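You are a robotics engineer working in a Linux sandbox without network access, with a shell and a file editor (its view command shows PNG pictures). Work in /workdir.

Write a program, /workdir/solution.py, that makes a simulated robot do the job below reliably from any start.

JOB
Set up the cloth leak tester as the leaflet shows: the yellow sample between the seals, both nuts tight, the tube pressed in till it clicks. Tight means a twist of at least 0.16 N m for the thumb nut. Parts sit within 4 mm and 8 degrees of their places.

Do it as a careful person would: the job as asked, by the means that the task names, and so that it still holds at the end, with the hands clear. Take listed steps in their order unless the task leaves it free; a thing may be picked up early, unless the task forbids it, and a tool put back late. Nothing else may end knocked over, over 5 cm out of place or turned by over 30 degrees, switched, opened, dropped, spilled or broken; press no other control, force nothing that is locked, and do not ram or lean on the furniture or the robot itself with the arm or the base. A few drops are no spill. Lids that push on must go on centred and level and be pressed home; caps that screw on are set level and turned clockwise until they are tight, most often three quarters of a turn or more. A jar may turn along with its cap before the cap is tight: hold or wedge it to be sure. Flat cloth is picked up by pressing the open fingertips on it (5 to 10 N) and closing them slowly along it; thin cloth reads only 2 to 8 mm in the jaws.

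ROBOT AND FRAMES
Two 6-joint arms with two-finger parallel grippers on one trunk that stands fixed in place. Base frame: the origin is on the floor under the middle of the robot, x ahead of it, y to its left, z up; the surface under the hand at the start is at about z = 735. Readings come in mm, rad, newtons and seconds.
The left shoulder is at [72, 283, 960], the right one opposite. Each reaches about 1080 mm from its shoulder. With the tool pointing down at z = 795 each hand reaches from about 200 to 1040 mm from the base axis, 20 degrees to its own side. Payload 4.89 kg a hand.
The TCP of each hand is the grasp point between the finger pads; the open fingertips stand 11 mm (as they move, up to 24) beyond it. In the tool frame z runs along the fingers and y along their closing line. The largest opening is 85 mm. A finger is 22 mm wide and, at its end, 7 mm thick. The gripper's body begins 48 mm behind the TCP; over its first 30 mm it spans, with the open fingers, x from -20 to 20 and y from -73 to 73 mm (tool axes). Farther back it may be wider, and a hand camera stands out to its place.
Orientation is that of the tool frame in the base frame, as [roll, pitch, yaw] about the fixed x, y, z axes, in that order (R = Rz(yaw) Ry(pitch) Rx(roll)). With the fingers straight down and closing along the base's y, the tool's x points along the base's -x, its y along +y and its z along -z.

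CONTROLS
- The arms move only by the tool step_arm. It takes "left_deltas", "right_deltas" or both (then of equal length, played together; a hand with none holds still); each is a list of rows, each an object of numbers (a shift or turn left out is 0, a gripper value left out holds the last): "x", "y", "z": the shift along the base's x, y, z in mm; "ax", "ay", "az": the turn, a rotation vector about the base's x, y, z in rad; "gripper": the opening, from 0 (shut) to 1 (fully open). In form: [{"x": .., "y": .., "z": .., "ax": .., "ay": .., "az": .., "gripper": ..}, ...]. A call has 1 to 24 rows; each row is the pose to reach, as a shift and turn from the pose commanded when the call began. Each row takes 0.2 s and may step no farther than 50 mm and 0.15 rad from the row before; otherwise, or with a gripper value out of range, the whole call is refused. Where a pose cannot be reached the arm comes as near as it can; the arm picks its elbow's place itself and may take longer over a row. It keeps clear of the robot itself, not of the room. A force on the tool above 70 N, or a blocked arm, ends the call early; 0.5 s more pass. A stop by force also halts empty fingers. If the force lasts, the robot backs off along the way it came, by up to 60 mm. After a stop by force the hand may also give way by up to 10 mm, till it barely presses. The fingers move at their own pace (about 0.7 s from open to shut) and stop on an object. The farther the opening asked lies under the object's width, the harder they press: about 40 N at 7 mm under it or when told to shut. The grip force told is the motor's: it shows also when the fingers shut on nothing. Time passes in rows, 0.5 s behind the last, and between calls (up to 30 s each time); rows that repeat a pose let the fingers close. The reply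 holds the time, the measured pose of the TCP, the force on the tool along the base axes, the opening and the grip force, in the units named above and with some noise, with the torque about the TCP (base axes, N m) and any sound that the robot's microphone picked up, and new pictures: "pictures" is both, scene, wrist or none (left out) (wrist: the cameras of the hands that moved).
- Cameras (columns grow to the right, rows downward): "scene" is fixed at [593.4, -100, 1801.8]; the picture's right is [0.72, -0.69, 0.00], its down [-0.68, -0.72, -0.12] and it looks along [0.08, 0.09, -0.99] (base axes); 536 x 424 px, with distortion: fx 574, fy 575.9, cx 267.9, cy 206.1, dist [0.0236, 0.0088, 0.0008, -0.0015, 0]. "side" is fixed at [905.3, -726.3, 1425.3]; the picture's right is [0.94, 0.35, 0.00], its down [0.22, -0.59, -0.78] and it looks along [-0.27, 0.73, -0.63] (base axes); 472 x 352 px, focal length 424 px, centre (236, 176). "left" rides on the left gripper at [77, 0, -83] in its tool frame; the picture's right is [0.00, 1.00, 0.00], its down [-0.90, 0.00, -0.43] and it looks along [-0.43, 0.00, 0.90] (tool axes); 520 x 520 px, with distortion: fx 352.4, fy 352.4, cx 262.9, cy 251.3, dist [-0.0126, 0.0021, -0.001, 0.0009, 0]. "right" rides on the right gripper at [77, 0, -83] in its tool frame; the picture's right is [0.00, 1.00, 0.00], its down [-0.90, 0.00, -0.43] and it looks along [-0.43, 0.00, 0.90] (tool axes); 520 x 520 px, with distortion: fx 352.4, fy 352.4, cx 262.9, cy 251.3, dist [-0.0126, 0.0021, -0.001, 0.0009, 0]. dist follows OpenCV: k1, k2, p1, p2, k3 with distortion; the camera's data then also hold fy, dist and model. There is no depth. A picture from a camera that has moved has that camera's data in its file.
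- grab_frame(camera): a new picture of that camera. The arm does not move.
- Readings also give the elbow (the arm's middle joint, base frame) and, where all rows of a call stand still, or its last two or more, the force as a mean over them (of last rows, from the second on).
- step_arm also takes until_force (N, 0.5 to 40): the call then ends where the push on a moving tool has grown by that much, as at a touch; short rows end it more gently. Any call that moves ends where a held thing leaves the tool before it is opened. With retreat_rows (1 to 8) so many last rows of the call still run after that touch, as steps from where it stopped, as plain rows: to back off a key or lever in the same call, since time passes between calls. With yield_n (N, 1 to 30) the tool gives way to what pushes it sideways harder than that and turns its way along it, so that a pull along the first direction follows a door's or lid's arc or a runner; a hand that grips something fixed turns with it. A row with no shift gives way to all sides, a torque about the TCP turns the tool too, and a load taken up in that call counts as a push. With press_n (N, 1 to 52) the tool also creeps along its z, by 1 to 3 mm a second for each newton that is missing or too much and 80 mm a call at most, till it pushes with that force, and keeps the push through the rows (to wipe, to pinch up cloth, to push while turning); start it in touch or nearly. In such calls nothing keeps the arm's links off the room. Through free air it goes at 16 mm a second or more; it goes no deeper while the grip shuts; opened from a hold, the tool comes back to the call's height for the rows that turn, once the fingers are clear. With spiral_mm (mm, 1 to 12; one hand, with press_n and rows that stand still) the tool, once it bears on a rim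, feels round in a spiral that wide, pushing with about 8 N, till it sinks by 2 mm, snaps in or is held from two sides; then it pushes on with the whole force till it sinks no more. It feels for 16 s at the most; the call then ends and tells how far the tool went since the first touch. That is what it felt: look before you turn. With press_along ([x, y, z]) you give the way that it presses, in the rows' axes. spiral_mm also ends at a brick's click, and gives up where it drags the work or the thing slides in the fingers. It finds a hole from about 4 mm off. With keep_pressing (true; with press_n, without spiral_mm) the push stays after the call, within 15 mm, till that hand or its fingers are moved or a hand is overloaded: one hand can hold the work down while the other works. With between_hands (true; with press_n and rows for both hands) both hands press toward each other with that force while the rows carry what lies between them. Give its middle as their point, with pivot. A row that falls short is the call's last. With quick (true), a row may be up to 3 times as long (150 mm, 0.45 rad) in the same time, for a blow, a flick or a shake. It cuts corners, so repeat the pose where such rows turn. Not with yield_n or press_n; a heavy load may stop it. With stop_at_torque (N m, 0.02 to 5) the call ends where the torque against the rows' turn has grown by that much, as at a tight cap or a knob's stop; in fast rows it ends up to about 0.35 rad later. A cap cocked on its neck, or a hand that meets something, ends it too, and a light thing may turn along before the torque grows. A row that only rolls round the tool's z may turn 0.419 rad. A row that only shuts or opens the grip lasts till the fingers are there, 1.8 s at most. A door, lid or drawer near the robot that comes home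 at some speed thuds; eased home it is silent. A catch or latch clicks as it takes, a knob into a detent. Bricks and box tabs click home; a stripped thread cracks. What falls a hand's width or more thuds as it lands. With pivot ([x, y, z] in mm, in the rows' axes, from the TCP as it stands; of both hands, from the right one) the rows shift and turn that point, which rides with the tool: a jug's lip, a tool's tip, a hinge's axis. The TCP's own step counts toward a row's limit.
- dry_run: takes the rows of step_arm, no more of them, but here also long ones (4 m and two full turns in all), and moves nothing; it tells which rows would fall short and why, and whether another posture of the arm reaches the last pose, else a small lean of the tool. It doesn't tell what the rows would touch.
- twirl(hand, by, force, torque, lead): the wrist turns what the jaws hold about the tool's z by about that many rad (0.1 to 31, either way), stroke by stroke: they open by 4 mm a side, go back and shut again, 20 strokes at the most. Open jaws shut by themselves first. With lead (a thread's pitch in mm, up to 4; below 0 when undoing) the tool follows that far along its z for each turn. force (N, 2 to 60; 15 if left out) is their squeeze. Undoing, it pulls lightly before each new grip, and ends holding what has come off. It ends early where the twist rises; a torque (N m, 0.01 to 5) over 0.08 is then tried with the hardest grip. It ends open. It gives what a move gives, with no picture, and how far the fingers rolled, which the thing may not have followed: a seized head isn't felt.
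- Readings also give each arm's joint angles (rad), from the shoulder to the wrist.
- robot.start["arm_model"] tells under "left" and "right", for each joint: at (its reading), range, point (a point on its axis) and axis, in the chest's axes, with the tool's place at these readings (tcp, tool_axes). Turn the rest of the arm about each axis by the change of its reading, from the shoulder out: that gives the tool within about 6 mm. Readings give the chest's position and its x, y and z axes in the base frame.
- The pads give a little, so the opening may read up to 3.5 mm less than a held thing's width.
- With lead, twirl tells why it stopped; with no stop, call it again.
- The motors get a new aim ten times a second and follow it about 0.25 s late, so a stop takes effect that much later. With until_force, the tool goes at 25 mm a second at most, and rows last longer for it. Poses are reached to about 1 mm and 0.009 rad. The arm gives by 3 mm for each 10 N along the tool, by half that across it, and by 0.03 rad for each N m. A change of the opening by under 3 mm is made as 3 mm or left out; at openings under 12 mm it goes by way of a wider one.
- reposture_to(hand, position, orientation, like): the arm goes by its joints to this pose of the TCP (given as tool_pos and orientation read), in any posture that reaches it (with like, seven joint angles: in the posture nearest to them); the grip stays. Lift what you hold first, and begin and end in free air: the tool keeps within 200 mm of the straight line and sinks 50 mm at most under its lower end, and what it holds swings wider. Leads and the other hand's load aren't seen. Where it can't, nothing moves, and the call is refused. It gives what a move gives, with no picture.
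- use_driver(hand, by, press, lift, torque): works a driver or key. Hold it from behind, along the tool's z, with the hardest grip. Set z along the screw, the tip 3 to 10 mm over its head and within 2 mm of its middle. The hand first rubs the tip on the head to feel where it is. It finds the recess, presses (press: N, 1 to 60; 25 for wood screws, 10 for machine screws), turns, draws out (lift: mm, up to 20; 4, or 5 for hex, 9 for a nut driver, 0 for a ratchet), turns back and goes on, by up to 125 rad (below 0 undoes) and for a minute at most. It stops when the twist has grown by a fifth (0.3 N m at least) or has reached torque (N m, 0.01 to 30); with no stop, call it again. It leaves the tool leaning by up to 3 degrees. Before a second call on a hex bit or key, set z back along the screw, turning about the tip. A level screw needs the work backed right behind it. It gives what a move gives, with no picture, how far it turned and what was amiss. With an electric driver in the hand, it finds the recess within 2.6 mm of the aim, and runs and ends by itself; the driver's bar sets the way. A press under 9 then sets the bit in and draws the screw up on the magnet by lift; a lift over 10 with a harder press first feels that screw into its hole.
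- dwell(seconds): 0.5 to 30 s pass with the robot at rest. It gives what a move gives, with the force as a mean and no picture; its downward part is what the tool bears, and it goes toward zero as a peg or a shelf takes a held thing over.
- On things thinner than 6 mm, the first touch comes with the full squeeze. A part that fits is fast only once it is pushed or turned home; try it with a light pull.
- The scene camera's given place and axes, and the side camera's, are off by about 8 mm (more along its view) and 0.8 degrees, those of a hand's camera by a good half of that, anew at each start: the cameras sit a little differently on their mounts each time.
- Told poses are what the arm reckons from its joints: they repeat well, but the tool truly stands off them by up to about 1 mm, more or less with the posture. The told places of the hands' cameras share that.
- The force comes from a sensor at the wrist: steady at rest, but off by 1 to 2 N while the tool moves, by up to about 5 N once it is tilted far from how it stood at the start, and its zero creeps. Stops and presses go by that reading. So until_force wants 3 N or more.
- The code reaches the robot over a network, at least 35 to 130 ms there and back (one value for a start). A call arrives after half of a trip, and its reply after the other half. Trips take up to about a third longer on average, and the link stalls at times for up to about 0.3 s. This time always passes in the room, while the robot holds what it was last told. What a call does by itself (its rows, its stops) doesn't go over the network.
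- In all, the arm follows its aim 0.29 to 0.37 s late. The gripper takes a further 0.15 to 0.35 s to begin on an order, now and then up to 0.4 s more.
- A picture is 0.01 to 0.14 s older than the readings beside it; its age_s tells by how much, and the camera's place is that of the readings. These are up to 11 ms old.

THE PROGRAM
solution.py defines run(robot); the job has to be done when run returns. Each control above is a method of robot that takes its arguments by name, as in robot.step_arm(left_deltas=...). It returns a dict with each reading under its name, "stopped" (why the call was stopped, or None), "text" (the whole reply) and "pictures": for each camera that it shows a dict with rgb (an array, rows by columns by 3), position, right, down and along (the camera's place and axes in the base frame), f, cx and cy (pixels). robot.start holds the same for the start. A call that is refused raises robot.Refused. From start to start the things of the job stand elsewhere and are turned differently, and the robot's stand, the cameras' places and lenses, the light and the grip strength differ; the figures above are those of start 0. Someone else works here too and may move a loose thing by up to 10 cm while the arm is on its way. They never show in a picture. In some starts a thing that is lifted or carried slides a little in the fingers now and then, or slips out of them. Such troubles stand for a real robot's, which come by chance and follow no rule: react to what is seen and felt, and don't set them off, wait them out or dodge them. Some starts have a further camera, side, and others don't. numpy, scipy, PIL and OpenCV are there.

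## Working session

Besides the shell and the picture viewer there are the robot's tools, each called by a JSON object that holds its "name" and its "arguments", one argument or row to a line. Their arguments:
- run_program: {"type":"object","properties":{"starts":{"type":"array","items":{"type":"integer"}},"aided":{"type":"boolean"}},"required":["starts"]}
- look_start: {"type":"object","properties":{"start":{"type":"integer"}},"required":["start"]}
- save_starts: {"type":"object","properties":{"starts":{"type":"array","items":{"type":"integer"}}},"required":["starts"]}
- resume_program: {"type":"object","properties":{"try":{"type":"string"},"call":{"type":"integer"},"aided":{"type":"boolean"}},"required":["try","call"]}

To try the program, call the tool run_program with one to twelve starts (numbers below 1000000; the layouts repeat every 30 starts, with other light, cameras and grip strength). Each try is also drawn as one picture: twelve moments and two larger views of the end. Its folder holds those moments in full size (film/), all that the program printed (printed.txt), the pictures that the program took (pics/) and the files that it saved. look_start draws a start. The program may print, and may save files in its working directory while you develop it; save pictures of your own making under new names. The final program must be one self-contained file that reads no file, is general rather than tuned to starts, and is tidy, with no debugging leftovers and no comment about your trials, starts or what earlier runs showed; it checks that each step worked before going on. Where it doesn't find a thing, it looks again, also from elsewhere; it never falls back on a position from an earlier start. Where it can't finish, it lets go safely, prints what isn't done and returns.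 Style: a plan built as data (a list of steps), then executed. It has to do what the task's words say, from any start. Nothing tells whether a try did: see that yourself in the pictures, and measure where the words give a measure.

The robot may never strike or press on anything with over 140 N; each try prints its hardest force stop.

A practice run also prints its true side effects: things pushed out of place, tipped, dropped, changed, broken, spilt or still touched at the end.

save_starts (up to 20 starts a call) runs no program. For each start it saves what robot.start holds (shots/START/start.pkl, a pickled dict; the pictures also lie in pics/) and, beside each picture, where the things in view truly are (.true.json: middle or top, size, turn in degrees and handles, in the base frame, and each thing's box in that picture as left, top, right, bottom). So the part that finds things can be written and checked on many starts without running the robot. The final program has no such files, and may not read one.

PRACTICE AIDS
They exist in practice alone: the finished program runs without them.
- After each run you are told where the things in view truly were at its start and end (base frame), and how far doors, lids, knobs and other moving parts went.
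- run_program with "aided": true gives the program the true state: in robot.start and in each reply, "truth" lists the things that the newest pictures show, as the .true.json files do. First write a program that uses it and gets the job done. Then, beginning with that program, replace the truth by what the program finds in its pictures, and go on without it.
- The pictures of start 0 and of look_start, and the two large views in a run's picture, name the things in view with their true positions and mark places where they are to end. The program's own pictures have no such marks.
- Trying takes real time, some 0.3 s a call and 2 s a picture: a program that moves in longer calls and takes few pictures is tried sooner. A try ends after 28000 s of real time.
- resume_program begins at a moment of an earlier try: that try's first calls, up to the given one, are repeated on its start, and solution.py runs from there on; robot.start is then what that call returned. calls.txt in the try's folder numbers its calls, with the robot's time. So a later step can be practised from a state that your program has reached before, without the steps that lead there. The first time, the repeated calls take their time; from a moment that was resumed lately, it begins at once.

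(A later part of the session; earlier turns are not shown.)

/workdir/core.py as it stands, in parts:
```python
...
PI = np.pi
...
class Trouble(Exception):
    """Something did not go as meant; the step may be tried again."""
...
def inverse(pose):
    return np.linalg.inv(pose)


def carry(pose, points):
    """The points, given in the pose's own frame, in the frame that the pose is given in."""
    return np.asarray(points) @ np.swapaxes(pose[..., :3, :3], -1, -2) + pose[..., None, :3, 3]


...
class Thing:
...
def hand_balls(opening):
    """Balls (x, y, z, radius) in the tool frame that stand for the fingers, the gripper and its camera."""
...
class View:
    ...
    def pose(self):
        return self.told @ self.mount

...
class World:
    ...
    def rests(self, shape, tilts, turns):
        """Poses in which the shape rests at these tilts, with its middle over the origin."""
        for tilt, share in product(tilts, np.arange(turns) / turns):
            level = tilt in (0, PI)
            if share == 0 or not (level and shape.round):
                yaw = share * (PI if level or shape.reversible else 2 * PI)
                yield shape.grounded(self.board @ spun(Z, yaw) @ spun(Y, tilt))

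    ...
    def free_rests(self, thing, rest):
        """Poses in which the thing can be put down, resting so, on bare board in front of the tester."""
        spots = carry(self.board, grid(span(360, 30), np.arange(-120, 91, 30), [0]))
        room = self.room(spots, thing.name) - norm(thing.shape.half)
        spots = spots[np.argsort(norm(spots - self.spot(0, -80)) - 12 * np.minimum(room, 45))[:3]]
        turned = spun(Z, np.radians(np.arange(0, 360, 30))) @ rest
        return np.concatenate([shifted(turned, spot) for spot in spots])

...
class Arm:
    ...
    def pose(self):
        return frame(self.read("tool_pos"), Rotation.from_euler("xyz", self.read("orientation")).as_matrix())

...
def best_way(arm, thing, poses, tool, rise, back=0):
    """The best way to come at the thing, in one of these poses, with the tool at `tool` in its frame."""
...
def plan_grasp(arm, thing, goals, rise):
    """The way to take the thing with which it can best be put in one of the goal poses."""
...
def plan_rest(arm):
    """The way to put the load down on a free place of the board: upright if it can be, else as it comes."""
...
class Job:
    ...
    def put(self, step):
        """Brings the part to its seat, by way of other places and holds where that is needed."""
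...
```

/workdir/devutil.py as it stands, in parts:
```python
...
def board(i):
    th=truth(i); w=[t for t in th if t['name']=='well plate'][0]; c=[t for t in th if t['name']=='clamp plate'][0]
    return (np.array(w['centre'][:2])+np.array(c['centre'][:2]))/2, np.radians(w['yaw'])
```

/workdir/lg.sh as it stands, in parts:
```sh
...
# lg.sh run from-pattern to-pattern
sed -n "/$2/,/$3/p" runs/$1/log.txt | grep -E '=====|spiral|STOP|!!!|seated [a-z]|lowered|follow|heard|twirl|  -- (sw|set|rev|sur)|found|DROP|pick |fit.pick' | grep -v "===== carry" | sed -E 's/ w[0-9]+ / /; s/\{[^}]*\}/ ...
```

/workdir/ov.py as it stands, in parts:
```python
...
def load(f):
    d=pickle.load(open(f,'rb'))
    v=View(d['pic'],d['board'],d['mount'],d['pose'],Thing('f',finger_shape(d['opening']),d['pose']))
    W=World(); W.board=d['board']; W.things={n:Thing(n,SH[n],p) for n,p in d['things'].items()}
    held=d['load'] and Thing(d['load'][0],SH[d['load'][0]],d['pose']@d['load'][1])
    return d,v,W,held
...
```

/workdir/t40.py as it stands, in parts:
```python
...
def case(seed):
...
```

```bash
cd /workdir; grep -nE '^(10[4-9]|11[0-2]|12[1-9]|13[0-9]|14[0-3]|17[3-9]|18[0-9]|19[0-9]) ' runs/021_start161/log.txt | sed -E 's/ w[0-9]+ / /; s/ +/ /g' | cut -c1-190
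```

```text
165:104 t280 1r {'pictures': 'wrist'} d [0. 0. 0.] err [-0.1 -0.1 0. ] z 869.9 F [0.3 0.2 0.2] w 85.3 0.1 
167:105 t286 23r {'until_force': 8} g58 d [ -0.3 0.1 -91.8] err [ 0.5 -0. 0.9] z 779.0 F [0.2 0.5 0.3] w 58.3 0.0 
168:106 t287 1r {'pictures': 'wrist'} d [0. 0. 0.] err [0.1 0. 0. ] z 779.0 F [0.4 0.5 0. ] w 58.3 0.0 
170:107 t288 4r d [-0.3 -0.1 -1.2] err [ 0.3 0.1 -0.1] z 777.7 F [-0.1 0.6 -0.1] w 58.3 0.1 
171:108 t291 3r g27 d [0. 0. 0.] err [ 0. -0.1 0.1] z 777.8 F [-0.9 0.5 2.1] w 30.5 7.4 
172:109 t293 4r d [ 0. 0. 32.] err [-0.5 0.3 -0.1] z 809.7 F [ 0. 0.5 -0.2] w 25.7 0.1 STOP row 4: the held thing left the tool 
175:110 t295 3r g38 d [0. 0. 0.] err [0. 0. 0.] z 809.7 F [-0.2 0.4 -0.6] w 37.5 0.0 
176:111 t298 16r d [ 0. 0. 125.] err [ 0. 0. -0.2] z 934.5 F [ 0. 0.5 -0.5] w 37.5 0.2 
180:112 t300 5r g85 d [-59.9 0.1 51.6] err [-0.2 0. 0.5] z 986.6 F [0.2 0.6 0.1] w 85.3 0.0 
191:121 t326 23r {'until_force': 8} g58 d [ 0.4 0.8 -92.1] err [ 0.3 0.6 -0.4] z 778.1 F [ 0. 0.5 -0.3] w 58.3 0.0 
192:122 t327 1r {'pictures': 'wrist'} d [0. 0. 0.] err [-0.1 0. 0. ] z 778.1 F [ 0.2 0.2 -0.3] w 58.3 0.0 
194:123 t329 4r d [-0.2 -0.6 -0.4] err [-0.5 -0.1 -0.7] z 777.0 F [ 0.1 0.2 -0.1] w 58.3 0.0 
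195:124 t331 3r g27 d [0. 0. 0.] err [ 0.3 -0.1 0.8] z 777.8 F [-0.2 0.2 1.8] w 30.0 7.7 
196:125 t333 4r d [ 0. 0. 32.] err [ 0.1 -0.4 -0.7] z 809.1 F [0. 0.1 0.1] w 25.9 0.1 STOP row 4: the held thing left the tool 
199:126 t334 3r g38 d [0. 0. 0.] err [-0.1 0.1 0.3] z 809.4 F [0.1 1. 0. ] w 38.1 0.0 
200:127 t338 16r d [ 0. 0. 125.] err [-0.3 0.2 -0.5] z 933.9 F [-0.1 0.4 -0.1] w 38.1 0.1 
204:128 t343 20r g85 d [-59. -0. 52.2] err [0.6 0.2 0.5] z 986.6 F [ 0.4 0.1 -0.8] w 85.3 0.1 
205:129 t344 1r {'pictures': 'wrist'} d [0. 0. 0.] err [ 0. 0. -0.1] z 986.5 F [ 0.4 -0.1 -0.8] w 85.3 0.1 
206:130 t349 19r g85 d [ 65.6 -18.5 6.6] err [ 0.5 -0.5 -0.2] z 992.9 F [-0.1 0.7 -0.6] w 85.3 0.0 
207:131 t350 1r {'pictures': 'wrist'} d [0. 0. 0.] err [-0.1 0. -0.1] z 992.8 F [-0.2 0.9 -0.4] w 85.3 0.0 
208:132 t354 17r g85 d [ 0.1 19.5 0.1] err [-0.4 0.1 0.2] z 993.1 F [ 0. 0.1 -0.3] w 85.3 0.1 
209:133 t358 17r g85 d [-0.1 17.5 -0. ] err [ 0.4 -0.1 0.5] z 993.6 F [-0.5 0.3 0.3] w 85.3 0.0 
210:134 t359 1r {'pictures': 'wrist'} d [0. 0. 0.] err [ 0.1 0. -0.1] z 993.5 F [-0.2 0.2 0.1] w 85.3 0.1 
212:135 t362 7r g85 d [ -5.3 -18.8 -123.3] err [-0.3 0.4 0.3] z 870.5 F [0.2 0.4 0.6] w 85.3 0.0 
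213:136 t363 1r {'pictures': 'wrist'} d [0. 0. 0.] err [-0.1 0.1 -1.2] z 869.3 F [0. 0.3 0. ] w 85.3 0.1 
215:137 t368 23r {'until_force': 8} g58 d [ 0.3 -0.5 -90.9] err [0.2 0. 0.8] z 779.2 F [-0.4 0.2 0.1] w 58.3 0.0 
216:138 t369 1r {'pictures': 'wrist'} d [0. 0. 0.] err [ 0. -0.1 0.1] z 779.3 F [-0.2 0.6 0.3] w 58.3 0.0 
218:139 t371 4r d [-0.4 -0.1 -1.7] err [ 0. -0.1 -0.4] z 777.2 F [-0.2 0. -0.4] w 58.3 0.1 
219:140 t373 3r g27 d [0. 0. 0.] err [0. 0.2 0.9] z 778.1 F [-0.7 0.4 2.4] w 28.9 7.4 
220:141 t375 4r d [ 0. 0. 32.] err [-0.6 0. -1.1] z 809.0 F [-0.1 0.3 -0.1] w 28.9 7.3 
221:142 t376 1r {'pictures': 'wrist'} d [0. 0. 0.] err [0.1 0. 0. ] z 809.0 F [ 0.1 0.6 -0.2] w 28.9 7.1 
223:143 t378 8r d [-56.2 -40.2 9.5] err [0.5 0. 0.3] z 818.8 F [ 0.6 0.8 -0.3] w 28.9 7.4 
280:173 t448 1r {'pictures': 'wrist'} d [0. 0. 0.] err [-0.1 0. 0.1] z 870.4 F [-0.3 0.3 1.2] w 85.3 0.0 
282:174 t453 23r {'until_force': 8} g58 d [ 0.1 0.1 -92.1] err [ 0.5 -0.2 -0.6] z 777.7 F [ 0. -0.2 0.4] w 58.1 0.0 
283:175 t454 1r {'pictures': 'wrist'} d [0. 0. 0.] err [-0.1 0. 0. ] z 777.7 F [-0.2 0. 0.1] w 58.1 0.2 
285:176 t457 3r g27 d [0. 0. 0.] err [-0.1 0. 0.5] z 778.2 F [-0.2 -0.1 0.1] w 27.3 8.4 
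286:177 t458 4r d [ 0. 0. 32.] err [ -0.4 0. -15.8] z 794.4 F [ 0.1 -0.2 -0.1] w 26.5 0.1 STOP row 3: the held thing left the tool 
289:178 t460 3r g38 d [0. 0. 0.] err [0.1 0. 0.1] z 794.5 F [-0.1 0.1 -0.3] w 38.1 0.1 
290:179 t464 16r d [ 0. 0. 125.] err [-0.3 -0.3 0.3] z 919.8 F [-0.1 0.4 -0.1] w 38.1 0.1 
294:180 t466 6r g85 d [-59.9 0.2 66.3] err [ 0.5 0.1 -0.6] z 985.5 F [ 0.2 -0.2 -0.7] w 85.3 0.0 
295:181 t466 1r {'pictures': 'wrist'} d [0. 0. 0.] err [ 0.1 -0.1 0. ] z 985.5 F [ 0.4 -0.5 -0.5] w 85.3 0.1 
296:182 t471 19r g85 d [ 65.6 -18.3 7.6] err [-0.7 -0. -0.2] z 992.9 F [-0.5 0.3 0.2] w 85.3 0.2 
297:183 t472 1r {'pictures': 'wrist'} d [0. 0. 0.] err [-0.1 0.1 0.1] z 993.0 F [-0.7 0.2 0.5] w 85.3 0.1 
298:184 t476 17r g85 d [ 0.8 19.1 0.1] err [0.4 0.5 0.3] z 993.4 F [-0.2 -0.2 0.1] w 85.3 0.1 
299:185 t480 17r g85 d [-0.4 16.9 -0.3] err [ 0.1 -0.4 0.2] z 993.3 F [ 0.2 -0.1 -0.1] w 85.3 0.1 
300:186 t481 1r {'pictures': 'wrist'} d [0. 0. 0.] err [0. 0. 0.] z 993.3 F [0. 0.1 0.1] w 85.3 0.1 
302:187 t484 6r g85 d [ -6.5 -16.7 -122.2] err [-0.3 0. -0.2] z 870.9 F [0.1 0.3 0.5] w 85.3 0.0 
303:188 t485 1r {'pictures': 'wrist'} d [0. 0. 0.] err [0. 0. 0.1] z 871.0 F [0. 0.5 0.6] w 85.3 0.1 
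305:189 t491 23r {'until_force': 8} g58 d [ 0.4 -1.3 -92.3] err [-0. 0.4 0.5] z 779.2 F [-0.1 0. 0.2] w 58.3 0.0 
306:190 t492 1r {'pictures': 'wrist'} d [0. 0. 0.] err [0. 0. 0.1] z 779.3 F [0.1 0.1 0.5] w 58.3 0.0 
308:191 t493 4r d [-0.3 -0.4 -1.5] err [-0.1 -0.3 -0.7] z 777.1 F [-0.2 0.1 0.5] w 58.3 0.1 
309:192 t495 3r g27 d [0. 0. 0.] err [-0.1 -0.1 1.7] z 778.8 F [-2.5 1.6 4.4] w 28.9 9.2 
310:193 t497 4r d [ 0. 0. 32.] err [ 0.3 -0.2 -1.6] z 809.2 F [-0.2 0.2 -0.5] w 28.9 7.0 
311:194 t498 1r {'pictures': 'wrist'} d [0. 0. 0.] err [0. 0. 0.] z 809.2 F [-0.4 0.5 -0.4] w 28.9 7.0 
313:195 t503 17r d [-204.5 -126.1 9.2] err [0.4 0.2 0.1] z 818.5 F [0.3 0.4 0. ] w 28.9 7.3 
314:196 t507 17r d [ 119.6 -120.2 87. ] err [-0.1 0.1 -0.3] z 905.2 F [0. 0.3 0.2] w 28.9 6.7 
315:197 t508 1r {'pictures': 'wrist'} d [0. 0. 0.] err [ 0. -0.1 0.1] z 905.3 F [-0.1 0.3 0. ] w 28.9 6.8 
319:198 t511 12r d [ 0.4 -0.1 -32.9] err [-0.7 0.1 0.4] z 872.8 F [-0.2 0.2 0. ] w 28.9 7.0 
320:199 t512 1r {'pictures': 'wrist'} d [0. 0. 0.] err [0. 0. 0.] z 872.8 F [-0.5 0.4 0.2] w 28.9 7.3 
```

```bash
cd /workdir; for r in runs/02*; do echo $r; grep -E ' g27 ' -A1 $r/log.txt | grep -E '^[0-9]' | sed -E 's/ w[0-9]+ / /; s/ +/ /g; s/ d \[[^]]*\]//' | cut -c1-130; done
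```

```text
runs/020_start100
108 t288 3r g27 err [0. 0.1 1.1] z 778.3 F [0.8 0. 2.5] w 29.6 7.1 
109 t289 4r err [-0.8 -0.2 -1. ] z 809.3 F [ 0.7 0.2 -0.1] w 29.6 6.9 
145 t371 3r g27 err [-0.2 0. 1.1] z 778.0 F [0.8 0. 3.3] w 29.6 7.1 
146 t373 4r err [ 0. 0.1 -0.8] z 809.2 F [ 0.6 -0.1 0.9] w 29.6 6.8 
runs/020_start121
runs/020_start132
136 t426 3r g27 err [-0.5 -0.2 0.5] z 776.1 F [-1.1 0.5 2.9] w 29.6 8.3 
137 t427 4r err [0.5 0.2 0. ] z 808.1 F [-0.4 0. 0.3] w 29.6 8.6 
173 t511 3r g27 err [0.6 0.8 1.7] z 777.7 F [-0.3 0.7 4.4] w 29.2 8.0 
174 t512 4r err [-0.3 -0.2 -2.2] z 807.5 F [-0.1 -0.1 0.5] w 29.2 7.4 
runs/020_start145
203L t650 3r g27 err [-0.1 0.2 0.7] z 778.3 F [ 0.8 -0.5 2.7] w 27.2 9.8 
204L t652 4r err [-0.8 0.2 -0.9] z 809.4 F [ 0.5 -0.1 -0.1] w 27.2 9.6 
240L t735 3r g27 err [ 0. -0.2 0.8] z 778.2 F [-0.1 0.1 3.7] w 28.8 7.2 
241L t736 4r err [ 0. 0.2 -0.1] z 810.1 F [ 0.1 0. -0.2] w 28.8 6.8 
runs/021_start121
runs/021_start153
152L t412 3r g27 err [0.1 0.1 0.7] z 777.6 F [0.2 0.7 0.7] w 29.1 6.4 
153L t414 4r err [-0.3 -0.2 -0.6] z 809.0 F [ 0. 0.2 -0.7] w 29.1 6.2 
188L t495 3r g27 err [-0.1 -0.2 1. ] z 778.6 F [-0.5 0.8 1.8] w 29.1 7.0 
189L t497 4r err [-0.5 0. -1.6] z 809.0 F [-0.1 0.4 -1. ] w 29.1 6.6 
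runs/021_start158
111 t308 3r g27 err [0. 0. 0.3] z 778.0 F [-1.2 -0.3 0.7] w 30.0 8.7 
112 t310 4r err [-0.2 0. -0.7] z 809.3 F [-0.9 -0.8 -0.8] w 30.0 8.5 
147 t396 3r g27 err [0.2 0.1 0.5] z 777.6 F [-1.2 0. 2.2] w 30.0 8.8 
148 t398 4r err [-0.3 0.5 -0.4] z 809.2 F [-1.5 -0.4 -1.3] w 30.0 8.6 
runs/021_start161
108 t291 3r g27 err [ 0. -0.1 0.1] z 777.8 F [-0.9 0.5 2.1] w 30.5 7.4 
109 t293 4r err [-0.5 0.3 -0.1] z 809.7 F [ 0. 0.5 -0.2] w 25.7 0.1 STOP row 4: the held thing left the tool 
124 t331 3r g27 err [ 0.3 -0.1 0.8] z 777.8 F [-0.2 0.2 1.8] w 30.0 7.7 
125 t333 4r err [ 0.1 -0.4 -0.7] z 809.1 F [0. 0.1 0.1] w 25.9 0.1 STOP row 4: the held thing left the tool 
140 t373 3r g27 err [0. 0.2 0.9] z 778.1 F [-0.7 0.4 2.4] w 28.9 7.4 
141 t375 4r err [-0.6 0. -1.1] z 809.0 F [-0.1 0.3 -0.1] w 28.9 7.3 
176 t457 3r g27 err [-0.1 0. 0.5] z 778.2 F [-0.2 -0.1 0.1] w 27.3 8.4 
177 t458 4r err [ -0.4 0. -15.8] z 794.4 F [ 0.1 -0.2 -0.1] w 26.5 0.1 STOP row 3: the held thing left the tool 
192 t495 3r g27 err [-0.1 -0.1 1.7] z 778.8 F [-2.5 1.6 4.4] w 28.9 9.2 
193 t497 4r err [ 0.3 -0.2 -1.6] z 809.2 F [-0.2 0.2 -0.5] w 28.9 7.0 
runs/021_start168
106 t311 3r g27 err [0.4 1. 1.6] z 777.6 F [-0.1 1.3 2.4] w 29.6 6.8 
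107 t312 4r err [-0.8 -1. -2.1] z 807.5 F [-0.8 -0.3 -0.9] w 29.6 5.2 
143 t398 3r g27 err [0.4 0. 1.1] z 777.2 F [-0.4 -0.4 2.3] w 29.6 6.1 
144 t399 4r err [-0.1 0. -1.3] z 807.9 F [-1. -0.5 -0.9] w 29.2 5.9 
runs/021_start171
100 t274 3r g27 err [-0.1 -0.1 0.6] z 779.0 F [-1.1 -0.9 3.1] w 30.0 8.8 
101 t276 4r err [-0.2 0.2 -1.1] z 809.9 F [ 0. 0.2 -0.4] w 30.0 8.5 
136 t357 3r g27 err [ 0. -0.3 1.1] z 778.7 F [ 0.1 -1. 2.3] w 30.0 8.6 
137 t358 4r err [-0.3 0.9 -1.1] z 809.6 F [-0.2 -0.1 -0.5] w 30.0 8.2 
```

```bash
cd /workdir; grep -H "slipped out" runs/*/log.txt | sed 's/\/log.txt//' | cut -c1-100; cat ov.py | head -40; grep -E "grasp_force|w 5[45]\.[0-9] " runs/021_start161/log.txt | head -3 | cut -c1-150
```

```text
runs/015_start48:!!! the sleeve 1 slipped out of the fingers; trying again
runs/015_start48:!!! the well plate slipped out of the fingers; trying again
runs/015_start48:!!! the clamp plate slipped out of the fingers; trying again
runs/015_start48:!!! the clamp plate slipped out of the fingers; trying again
runs/015_start48:!!! the clamp plate slipped out of the fingers; trying again
runs/015_start48:!!! the clamp plate slipped out of the fingers; trying again
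runs/015_start55:!!! the seal 2 slipped out of the fingers; trying again
runs/017_start63:!!! the sleeve 1 slipped out of the fingers; trying again
runs/017_start63:!!! the seal 1 slipped out of the fingers; trying again
runs/017_start63:!!! the hoop slipped out of the fingers; trying again
runs/017_start63:!!! the seal 2 slipped out of the fingers; trying again
runs/017_start63:!!! the seal 2 slipped out of the fingers; trying again
runs/017_start63:!!! the nut 2 slipped out of the fingers; trying again
runs/017_start63:!!! the tube slipped out of the fingers; trying again
runs/017_start64:!!! the sleeve 1 slipped out of the fingers; trying again
runs/017_start64:!!! the well plate slipped out of the fingers; trying again
runs/017_start64:!!! the seal 1 slipped out of the fingers; trying again
runs/017_start64:!!! the seal 1 slipped out of the fingers; trying again
runs/017_start66:!!! the well plate slipped out of the fingers; trying again
runs/017_start66:!!! the seal 1 slipped out of the fingers; trying again
runs/017_start72:!!! the cup slipped out of the fingers; trying again
runs/017_start77:!!! the cup slipped out of the fingers; trying again
runs/017_start77:!!! the well plate slipped out of the fingers; trying again
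runs/017_start77:!!! the seal 1 slipped out of the fingers; trying again
runs/017_start77:!!! the hoop slipped out of the fingers; trying again
runs/017_start77:!!! the seal 2 slipped out of the fingers; trying again
runs/017_start77:!!! the clamp plate slipped out of the fingers; trying again
runs/017_start77:!!! the nut 1 slipped out of the fingers; trying again
runs/017_start77:!!! the tube slipped out of the fingers; trying again
runs/017_start77:!!! the funnel slipped out of the fingers; trying again
runs/017_start85:!!! the seal 1 slipped out of the fingers; trying again
runs/017_start85:!!! the hoop slipped out of the fingers; trying again
runs/017_start85:!!! the clamp plate slipped out of the fingers; trying again
runs/017_start85:!!! the nut 1 slipped out of the fingers; trying again
runs/021_start153:!!! Trouble: the sleeve 2 slipped out of the fingers
runs/021_start158:!!! Trouble: the funnel slipped out of the fingers
runs/021_start161:!!! Trouble: the seal 1 slipped out of the fingers
runs/021_start161:!!! Trouble: the seal 1 slipped out of the fingers
runs/021_start161:!!! Trouble: the seal 2 slipped out of the fingers
"""overlay of the known things on saved looks: ov.py scale cols files (crop with env CROP=x0,y0,x1,y1)"""
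import sys,os,pickle
from core import *
SH={s.part:s.shape for s in PLAN}; SH['base']=BASE
def load(f):
    d=pickle.load(open(f,'rb'))
    v=View(d['pic'],d['board'],d['mount'],d['pose'],Thing('f',finger_shape(d['opening']),d['pose']))
    W=World(); W.board=d['board']; W.things={n:Thing(n,SH[n],p) for n,p in d['things'].items()}
    held=d['load'] and Thing(d['load'][0],SH[d['load'][0]],d['pose']@d['load'][1])
    return d,v,W,held
def overlay(v,things,k=1.5,label=''):
    im=cv2.resize(np.clip(v.image[:,:,::-1],0,255).astype(np.uint8),None,fx=k,fy=k,interpolation=cv2.INTER_CUBIC)
    for t in things:
        P,q,_=v.outline(t)
        for p in q[v.shows(P,[o for o in things if o is not t])]: cv2.circle(im,tuple(np.round((p+.5)*k-.5).astype(int)),0,(0,255,0),-1)
    if os.environ.get('CROP'):
        x0,y0,x1,y1=(int(int(a)*k) for a in os.environ['CROP'].split(',')); im=im[y0:y1,x0:x1].copy()
    cv2.putText(im,label,(3,14),0,.5,(0,255,255),1)
    return im
def sheet(ims,cols,out='v/a.png'):
    while len(ims)%cols: ims.append(0*ims[0])
    cv2.imwrite(out,np.vstack([np.hstack(ims[r:r+cols]) for r in range(0,len(ims),cols)]))
if __name__=='__main__':
    ims=[]
    for f in sys.argv[3:]:
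        d,v,W,held=load(f)
        if held: W.things[held.name]=held
        ims.append(overlay(v,list(W.things.values()),float(sys.argv[1]),f[-8:-4]))
    sheet(ims,int(sys.argv[2]))
85 t237 w401 3r  g47 d [0. 0. 0.] err [-0.1  0.   0. ] z 770.6 F [ 0.4 -0.2  0.4] w 55.9 26.5  
86 t239 w402 4r   d [ 0.  0. 32.] err [-0.4  0.  -0.4] z 802.2 F [ 0.2 -0.2 -1.9] w 55.9 26.1  
87 t240 w403 1r {'pictures': 'wrist'}  d [0. 0. 0.] err [-0.2  0.1 -0.1] z 802.1 F [-0.2  0.3 -2. ] w 55.9 26.6  
```

```bash
cd /workdir; for r in runs/02*; do echo -n "$r: "; grep -E ' g(46|10|47|39|18|20|51) ' $r/log.txt | grep -E ' 3r ' | sed -E 's/.* (g[0-9]+) .* w ([0-9.]+) ([0-9.]+).*/\1:\2\/\3/' | tr '\n' ' '; echo; done
```

```text
runs/020_start100: g46:50.4/17.0 g10:18.8/27.1 g10:18.4/28.8 g47:56.0/28.8 g39:44.4/17.1 g47:56.0/30.5 g20:28.8/32.4 g20:28.4/30.2 g18:24.8/21.1 g39:38.8/0.1 g51:54.0/17.6 
runs/020_start121: 
runs/020_start132: g46:50.4/16.4 g10:17.6/38.3 g10:17.9/37.6 g47:56.0/42.2 g39:44.5/20.4 g47:56.0/37.8 g20:28.9/35.6 g20:28.9/35.4 g18:24.8/25.1 g39:38.7/0.0 g51:54.3/16.5 
runs/020_start145: g46:50.4/24.7 g10:18.4/33.1 g10:17.6/28.6 g47:56.0/36.8 g39:44.5/28.9 g47:56.0/37.5 g20:28.5/35.7 g20:28.8/38.3 g18:24.0/33.6 g39:39.2/0.1 g51:54.1/17.4 g51:54.4/22.3 
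runs/021_start121: g46:49.6/17.6 g10:18.9/22.5 g46:46.5/0.0 
runs/021_start153: g46:49.9/20.4 g10:17.9/28.5 g10:18.9/31.7 g10:18.9/33.2 g47:56.0/41.1 g39:44.5/19.6 g47:56.0/36.1 g20:28.5/33.7 g20:28.2/41.1 g18:25.0/32.0 g39:38.7/0.0 g51:55.7/20.2 
runs/021_start158: g46:49.6/19.1 g10:18.8/32.5 g10:17.6/27.5 g47:56.0/33.4 g39:44.5/19.6 g47:56.0/33.7 g20:28.8/33.8 g20:28.3/39.3 g18:24.9/24.4 g39:38.9/0.0 g51:54.3/19.1 g51:54.3/19.3 
runs/021_start161: g46:50.5/17.7 g10:18.4/26.2 g10:17.6/24.9 g47:55.9/26.5 g39:44.3/19.5 g47:55.9/26.9 g20:28.9/26.0 g20:28.9/27.2 g18:24.0/31.6 g39:39.2/0.1 g51:54.3/17.9 
runs/021_start168: g46:50.4/17.7 g10:18.9/27.4 g10:17.6/22.5 g47:56.1/25.6 g39:44.3/18.4 g47:56.1/27.7 g20:28.8/26.2 g20:27.9/25.0 g18:24.8/19.0 g39:38.9/0.1 
runs/021_start171: g46:50.0/18.2 g10:17.8/26.9 g10:17.8/26.6 g47:55.9/31.3 g39:44.4/18.1 g47:55.9/33.0 g20:28.9/33.5 g20:28.9/34.3 g18:24.8/23.6 g39:38.9/0.0 g51:55.5/18.7 
```

```bash
cd /workdir; sleep 400; cat /tmp/t40.txt; cat fake.py
```

```text
0 L 25 tube [80. 90. 75.] tilt 0 r rests 0 ok 0s
1 L 14 clamp plate [ 43. -23.  27.] tilt 0 r rests 0 ok 6s
2 L 25 well plate [-223.  -97.   15.] tilt 0 r rests 0 ok 0s
3 L 24 cup [-125. -108.   22.] tilt 180 r rests 4 FAIL no hold on the cup gets it to its seat 95s
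4 L 21 funnel [129.  15.  30.] tilt 180 r rests 1 ok 119s
5 L 20 tube [196.  35.  12.] tilt 90 r rests 1 ok 37s
6 L 13 clamp plate [123. -70.  12.] tilt 0 r rests 0 ok 0s
7 L 28 nut 1 [193. -94.  14.] tilt 90 r rests 0 ok 7s
8 L 21 seal 1 [-219.  151.    3.] tilt 0 r rests 0 ok 0s
9 L 12 funnel [316. 134.  19.] tilt 68 r rests 0 FAIL there is no way to take the funnel 1s
10 L 23 funnel [229.  44.  30.] tilt 180 r rests 2 ok 83s
11 L 4 sleeve 1 [  95. -129.    9.] tilt 90 r rests 0 ok 17s
12 L 18 well plate [-217.  -83.   15.] tilt 0 r rests 0 ok 0s
13 L 26 funnel [  66. -124.   30.] tilt 180 r rests 1 ok 58s
"""kinematic dry run of the whole job with true poses"""
import sys,time,core
from core import *
import t6, devutil as D
class Fake:
    class Refused(Exception): pass
    def __init__(s,i):
        s.start=D.start(i); s.rep=dict(s.start); s.rep.update(text='',stopped=None); s.t=0; s.job=None; s.maxstep=0; s.carried=[]
    def step_arm(s,**k):
        h='left' if 'left_deltas' in k else 'right'; rows=k[h+'_deltas']; r=s.rep=dict(s.rep); r['stopped']=None; r['text']=''
        arm=next(a for a in (s.job.arm,s.job.idle) if a.side==h)
        P=np.array([[0]*6]+[[w[a] for a in('x','y','z','ax','ay','az')] for w in rows])
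        if norm(np.diff(P[:,:3],axis=0)).max()>50 or max(norm(turn_of(turn(b)@turn(a).T)) for a,b in zip(P[:-1,3:],P[1:,3:]))>.15: raise s.Refused('step')
        pose=frame(arm.pose[:3,3]+P[-1,:3],turn(P[-1,3:])@arm.pose[:3,:3]); s.t+=.2*len(rows)+.6
        if k.get('until_force') in(5,6): pose[2,3]+=6; r['stopped']='force'
        if k.get('press_n',0)>20: r['text']='heard: snap'
        r[h+'_tool_pos']=pose[:3,3]; r[h+'_orientation']=Rotation.from_matrix(pose[:3,:3]).as_euler('xyz')
        j,ok=arm.linkage.joints(pose[None]); r[h+'_joint angles']=np.insert(j[0],2,0)
        if not ok[0]: print('  beyond limits',j.round(2))
        if 'gripper' in rows[-1]:
            g=rows[-1]['gripper']*85; sh=s.shape; grip=sh and abs(g-(sh.grip[0]-sh.squeeze))<.01
            r[h+'_width']=sh.held_width if grip else g; r[h+'_grasp_force']=30 if grip else 0
        return r
    def twirl(s,**k): s.rep=dict(s.rep,stopped='twist'); return s.rep
def dry(i,hook=None):
    f=Fake(i); f.shape=None; J=f.job=Job(f); W=t6.world(i); J.world.board[:]=W.board; J.world.things=W.things; J.arm.is_calibrated=True
    J.idle.travel(PARKED); n=[len(J.survey(k)) for k in (0,1)]
    J.calibrate_camera([]); out=[]
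    if hook: hook(J)
    for s in PLAN:
        if s.part not in W.things or s.host not in W.things: continue
        f.shape=s.shape; t=f.t
        try: J.carry_out(s)
        except Trouble as e: print(' ',i,s.part,e); break
        out.append(J.arm.side[0])
    J.withdraw(); print(i,n,''.join(out),'t%.0f'%f.t,f.cal,flush=True)
Arm.look=lambda s:1
def _fit(t,*a,**k): t=t.at(t.pose); t.match=.9; return t
core.fit=_fit; core.seek=_fit
def _cal(base,views,*a): _cal.n.append(len(views)); return base.pose
_cal.n=Fake.cal=[]; core.calibrate=_cal
Job.follow=Job.sight_load=Job.sight_host=lambda *a:None
if __name__=='__main__':
    for i in map(int,sys.argv[1:]): _cal.n.clear(); dry(i)
```

```bash
cd /workdir; pkill -f t40.py; cat > t41.py <<'E'
import sys,time,t40
from core import *
J,s,i,c=t40.case(int(sys.argv[1]))
W=J.world
def show(tag,t): print(tag,carry(inverse(W.board),[t.middle])[0].round(),'axis',(W.board[:3,:3].T@t.pose[:3,2]).round(2),J.arm.side,flush=True)
show('start',c); print('mid',c.middle)
old=J.set_down
def sd():
    a=J.arm; print('   held tool axis in part',(inverse(a.load.pose))[:3,2].round(2)); old(); show('rest',W.things[s.part])
J.set_down=sd
def loc(step): raise Trouble('lost')
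J.locate=loc
try: J.put(s); print('ok')
except Trouble as e: print(e)
E
export OMP_NUM_THREADS=1; python3 t41.py 3; python3 t41.py 9
```

```text
start [-125. -108.   22.] axis [-0. -0. -1.] right
mid [574.1 -97.9 768. ]
   held tool axis in part [ 0.5 -0.   0.9]
rest [ -60. -120.   45.] axis [ 0. -0. -1.] right
   held tool axis in part [ 0.5 -0.   0.9]
rest [   0. -120.   44.] axis [ 0.  0. -1.] right
   held tool axis in part [ 0.5 -0.   0.9]
rest [ -60. -120.   45.] axis [ 0.  0. -1.] right
   held tool axis in part [ 0.5 -0.   0.9]
rest [   0. -120.   44.] axis [-0. -0. -1.] right
no hold on the cup gets it to its seat
start [316. 134.  19.] axis [0.9 0.2 0.4] right
mid [1163.4 -273.4  764.2]
there is no way to take the funnel
```

```bash
cd /workdir; cat > t42.py <<'E'
import sys,time,t40,core
from core import *
J,s,i,c=t40.case(3)
W=J.world; arm=J.arm
tilts=[0,PI/2,PI]
for t,rest in zip(tilts,W.rests(s.shape,tilts,1)):
    t0=time.time(); goals=W.free_rests(c,rest); w=plan_grasp(arm,c,goals,40)
    print(t,w and (w.cost,(inverse(w.pose)@w.lane[0])[:3,2:].T,w.lane[0][:3,2]),time.time()-t0)
    if w:
        tool=inverse(w.pose)@w.lane[0]
        balls=hand_balls(49)
        print(' fall',1.5 - (carry(rest @ tool, balls[:, :3])[:, 2] - balls[:, 3]).min(), best_way(arm,c,goals,tool,40) is not None)
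        arm.load=Thing(c.name,c.shape,inverse(tool)); r=plan_rest(arm); print(' rest',r and r.pose[:3,2]); arm.load=None
E
export OMP_NUM_THREADS=1; python3 t42.py
```

```text
0 None 3.7497377395629883
1.5707963267948966 (np.float64(2.0957318578865376), array([[ 0.5, -0. ,  0.9],
       [-5.2,  0. ,  5.3]]), array([-0.4,  0.4, -0.9])) 0.8071556091308594
 fall 25.320207911804054 True
 rest [ 0. -0. -1.]
3.141592653589793 (np.float64(0.10160280955520999), array([[-0. ,  0. ,  1. ],
       [ 0. ,  0. ,  7.9]]), array([ 0.,  0., -1.])) 0.07453203201293945
 fall -14.412660943561544 True
 rest [ 0.  0. -1.]
```

```bash
cd /workdir; grep -nE 'seated nut|twirl|Trouble|=====' runs/021_start153/log.txt | sed -n '/put nut 1/,/put tube/p' | sed -E 's/ w[0-9]+ / /; s/\{[^}]*\}//; s/ d \[[^]]*\]//; s/ +/ /g' | cut -c1-170; ls runs/021_start153/v2[6-9]*.pkl runs/021_start153/v3*.pkl | xargs -n1 basename | tr '\n' ' '
```

```text
362:===== carry_out put nut 1
391: seated nut 1 0.79 [5.4 0.6]
392:===== carry_out tighten nut 1
397: seated nut 1 0.75 [5.8 0.6]
399:248 t696 twirl err [-0.2 1.3 -2.3] z 886.1 F [-0.1 0.9 0. ] w 41.9 0.0 fingers rolled: 17.628 | strokes: 7
403: seated nut 1 0.49 [0.7 0.7]
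405:251 t764 twirl err [ 0.3 2.3 -2.9] z 885.2 F [0. 0.7 0.2] w 41.9 0.1 fingers rolled: 15.708 | strokes: 6
409: seated nut 1 0.23 [-1.2 0.6]
411:254 t812 twirl err [ 0.2 1.8 -0.4] z 887.4 F [0.4 0.6 0.1] w 41.9 0.1 STOP the twist at the wrist rose to the torque asked for fingers rolled: 7.138 | strokes: 5
415: seated nut 1 0.41 [0.8 0.3]
417:!!! Trouble: the nut 1 did not come tight
421:===== carry_out tighten nut 1
426: seated nut 1 0.53 [1.2 0.7]
428:262 t840 twirl err [-0.3 0.1 0.1] z 883.1 F [0.1 0.6 0.4] w 42.2 0.2 STOP the twist at the wrist rose to the torque asked for fingers rolled: 0.0 | strokes: 2
432: seated nut 1 0.55 [-0.2 0.8]
437: seated nut 1 0.57 [0.8 0.5]
448: seated nut 1 0.79 [-1.1 0.4]
449:===== carry_out put nut 2
478: seated nut 2 0.65 [4.4 0.5]
479:===== carry_out tighten nut 2
484: seated nut 2 0.55 [4.5 0.7]
486:294 t968 twirl err [ 0.8 0.4 -2.9] z 883.5 F [0.3 0.4 0.5] w 41.9 0.0 fingers rolled: 15.708 | strokes: 6
490: seated nut 2 0.55 [2.2 0.7]
492:297 t1034 twirl err [ 1.1 1. -2.7] z 880.9 F [0. 0.4 0.1] w 41.9 0.1 fingers rolled: 15.708 | strokes: 6
496: seated nut 2 0.52 [-0.7 0.9]
498:300 t1065 twirl err [ 0.5 0.5 -1.1] z 879.9 F [0. 0.7 0.2] w 41.9 0.1 fingers rolled: 6.283 | strokes: 3
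502: seated nut 2 0.19 [-1.1 0.5]
504:303 t1092 twirl err [1.9 0.9 0.1] z 882.2 F [0.1 0.9 0.2] w 42.2 0.1 STOP the twist at the wrist rose to the torque asked for fingers rolled: 2.269 | strokes: 3
508: seated nut 2 0.24 [-1.1 0.1]
513: seated nut 2 0.36 [-0.5 0.5]
524: seated nut 2 0.79 [-1. 0.3]
525:===== carry_out tighten nut 1
530: seated nut 1 0.71 [-1.1 0.7]
532:317 t1134 twirl err [-0.5 0.1 -0.5] z 880.6 F [-0.4 0.5 0.4] w 43.5 0.0 STOP the twist at the wrist rose to the torque asked for fingers rolled: 0.0 | strokes: 2
536: seated nut 1 0.62 [-1.4 0.5]
541: seated nut 1 0.69 [-1.2 0.8]
542:===== carry_out put tube
v260.pkl v263.pkl v265.pkl v267.pkl v269.pkl v272.pkl v274.pkl v276.pkl v280.pkl v283.pkl v285.pkl v290.pkl v292.pkl v295.pkl v298.pkl v301.pkl v304.pkl v306.pkl v308.pkl v310.pkl v313.pkl v315.pkl v318.pkl v320.pkl v322.pkl v324.pkl v328.pkl v331.pkl v333.pkl v338.pkl v340.pkl v347.pkl v349.pkl v351.pkl v353.pkl v357.pkl v360.pkl v362.pkl v365.pkl v368.pkl v371.pkl 
```

```bash
cd /workdir; export OMP_NUM_THREADS=1; R=runs/021_start153; ls $R/v24*.pkl $R/v25*.pkl | xargs -n1 basename | tr '\n' ' '; CROP=130,150,400,420 python3 ov.py 1.6 3 $R/v246.pkl $R/v249.pkl $R/v252.pkl $R/v255.pkl $R/v301.pkl $R/v304.pkl; grep -A8 -iE "true|end" $R/printed.txt | head -5
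```

```text
v244.pkl v246.pkl v249.pkl v252.pkl v255.pkl 
```

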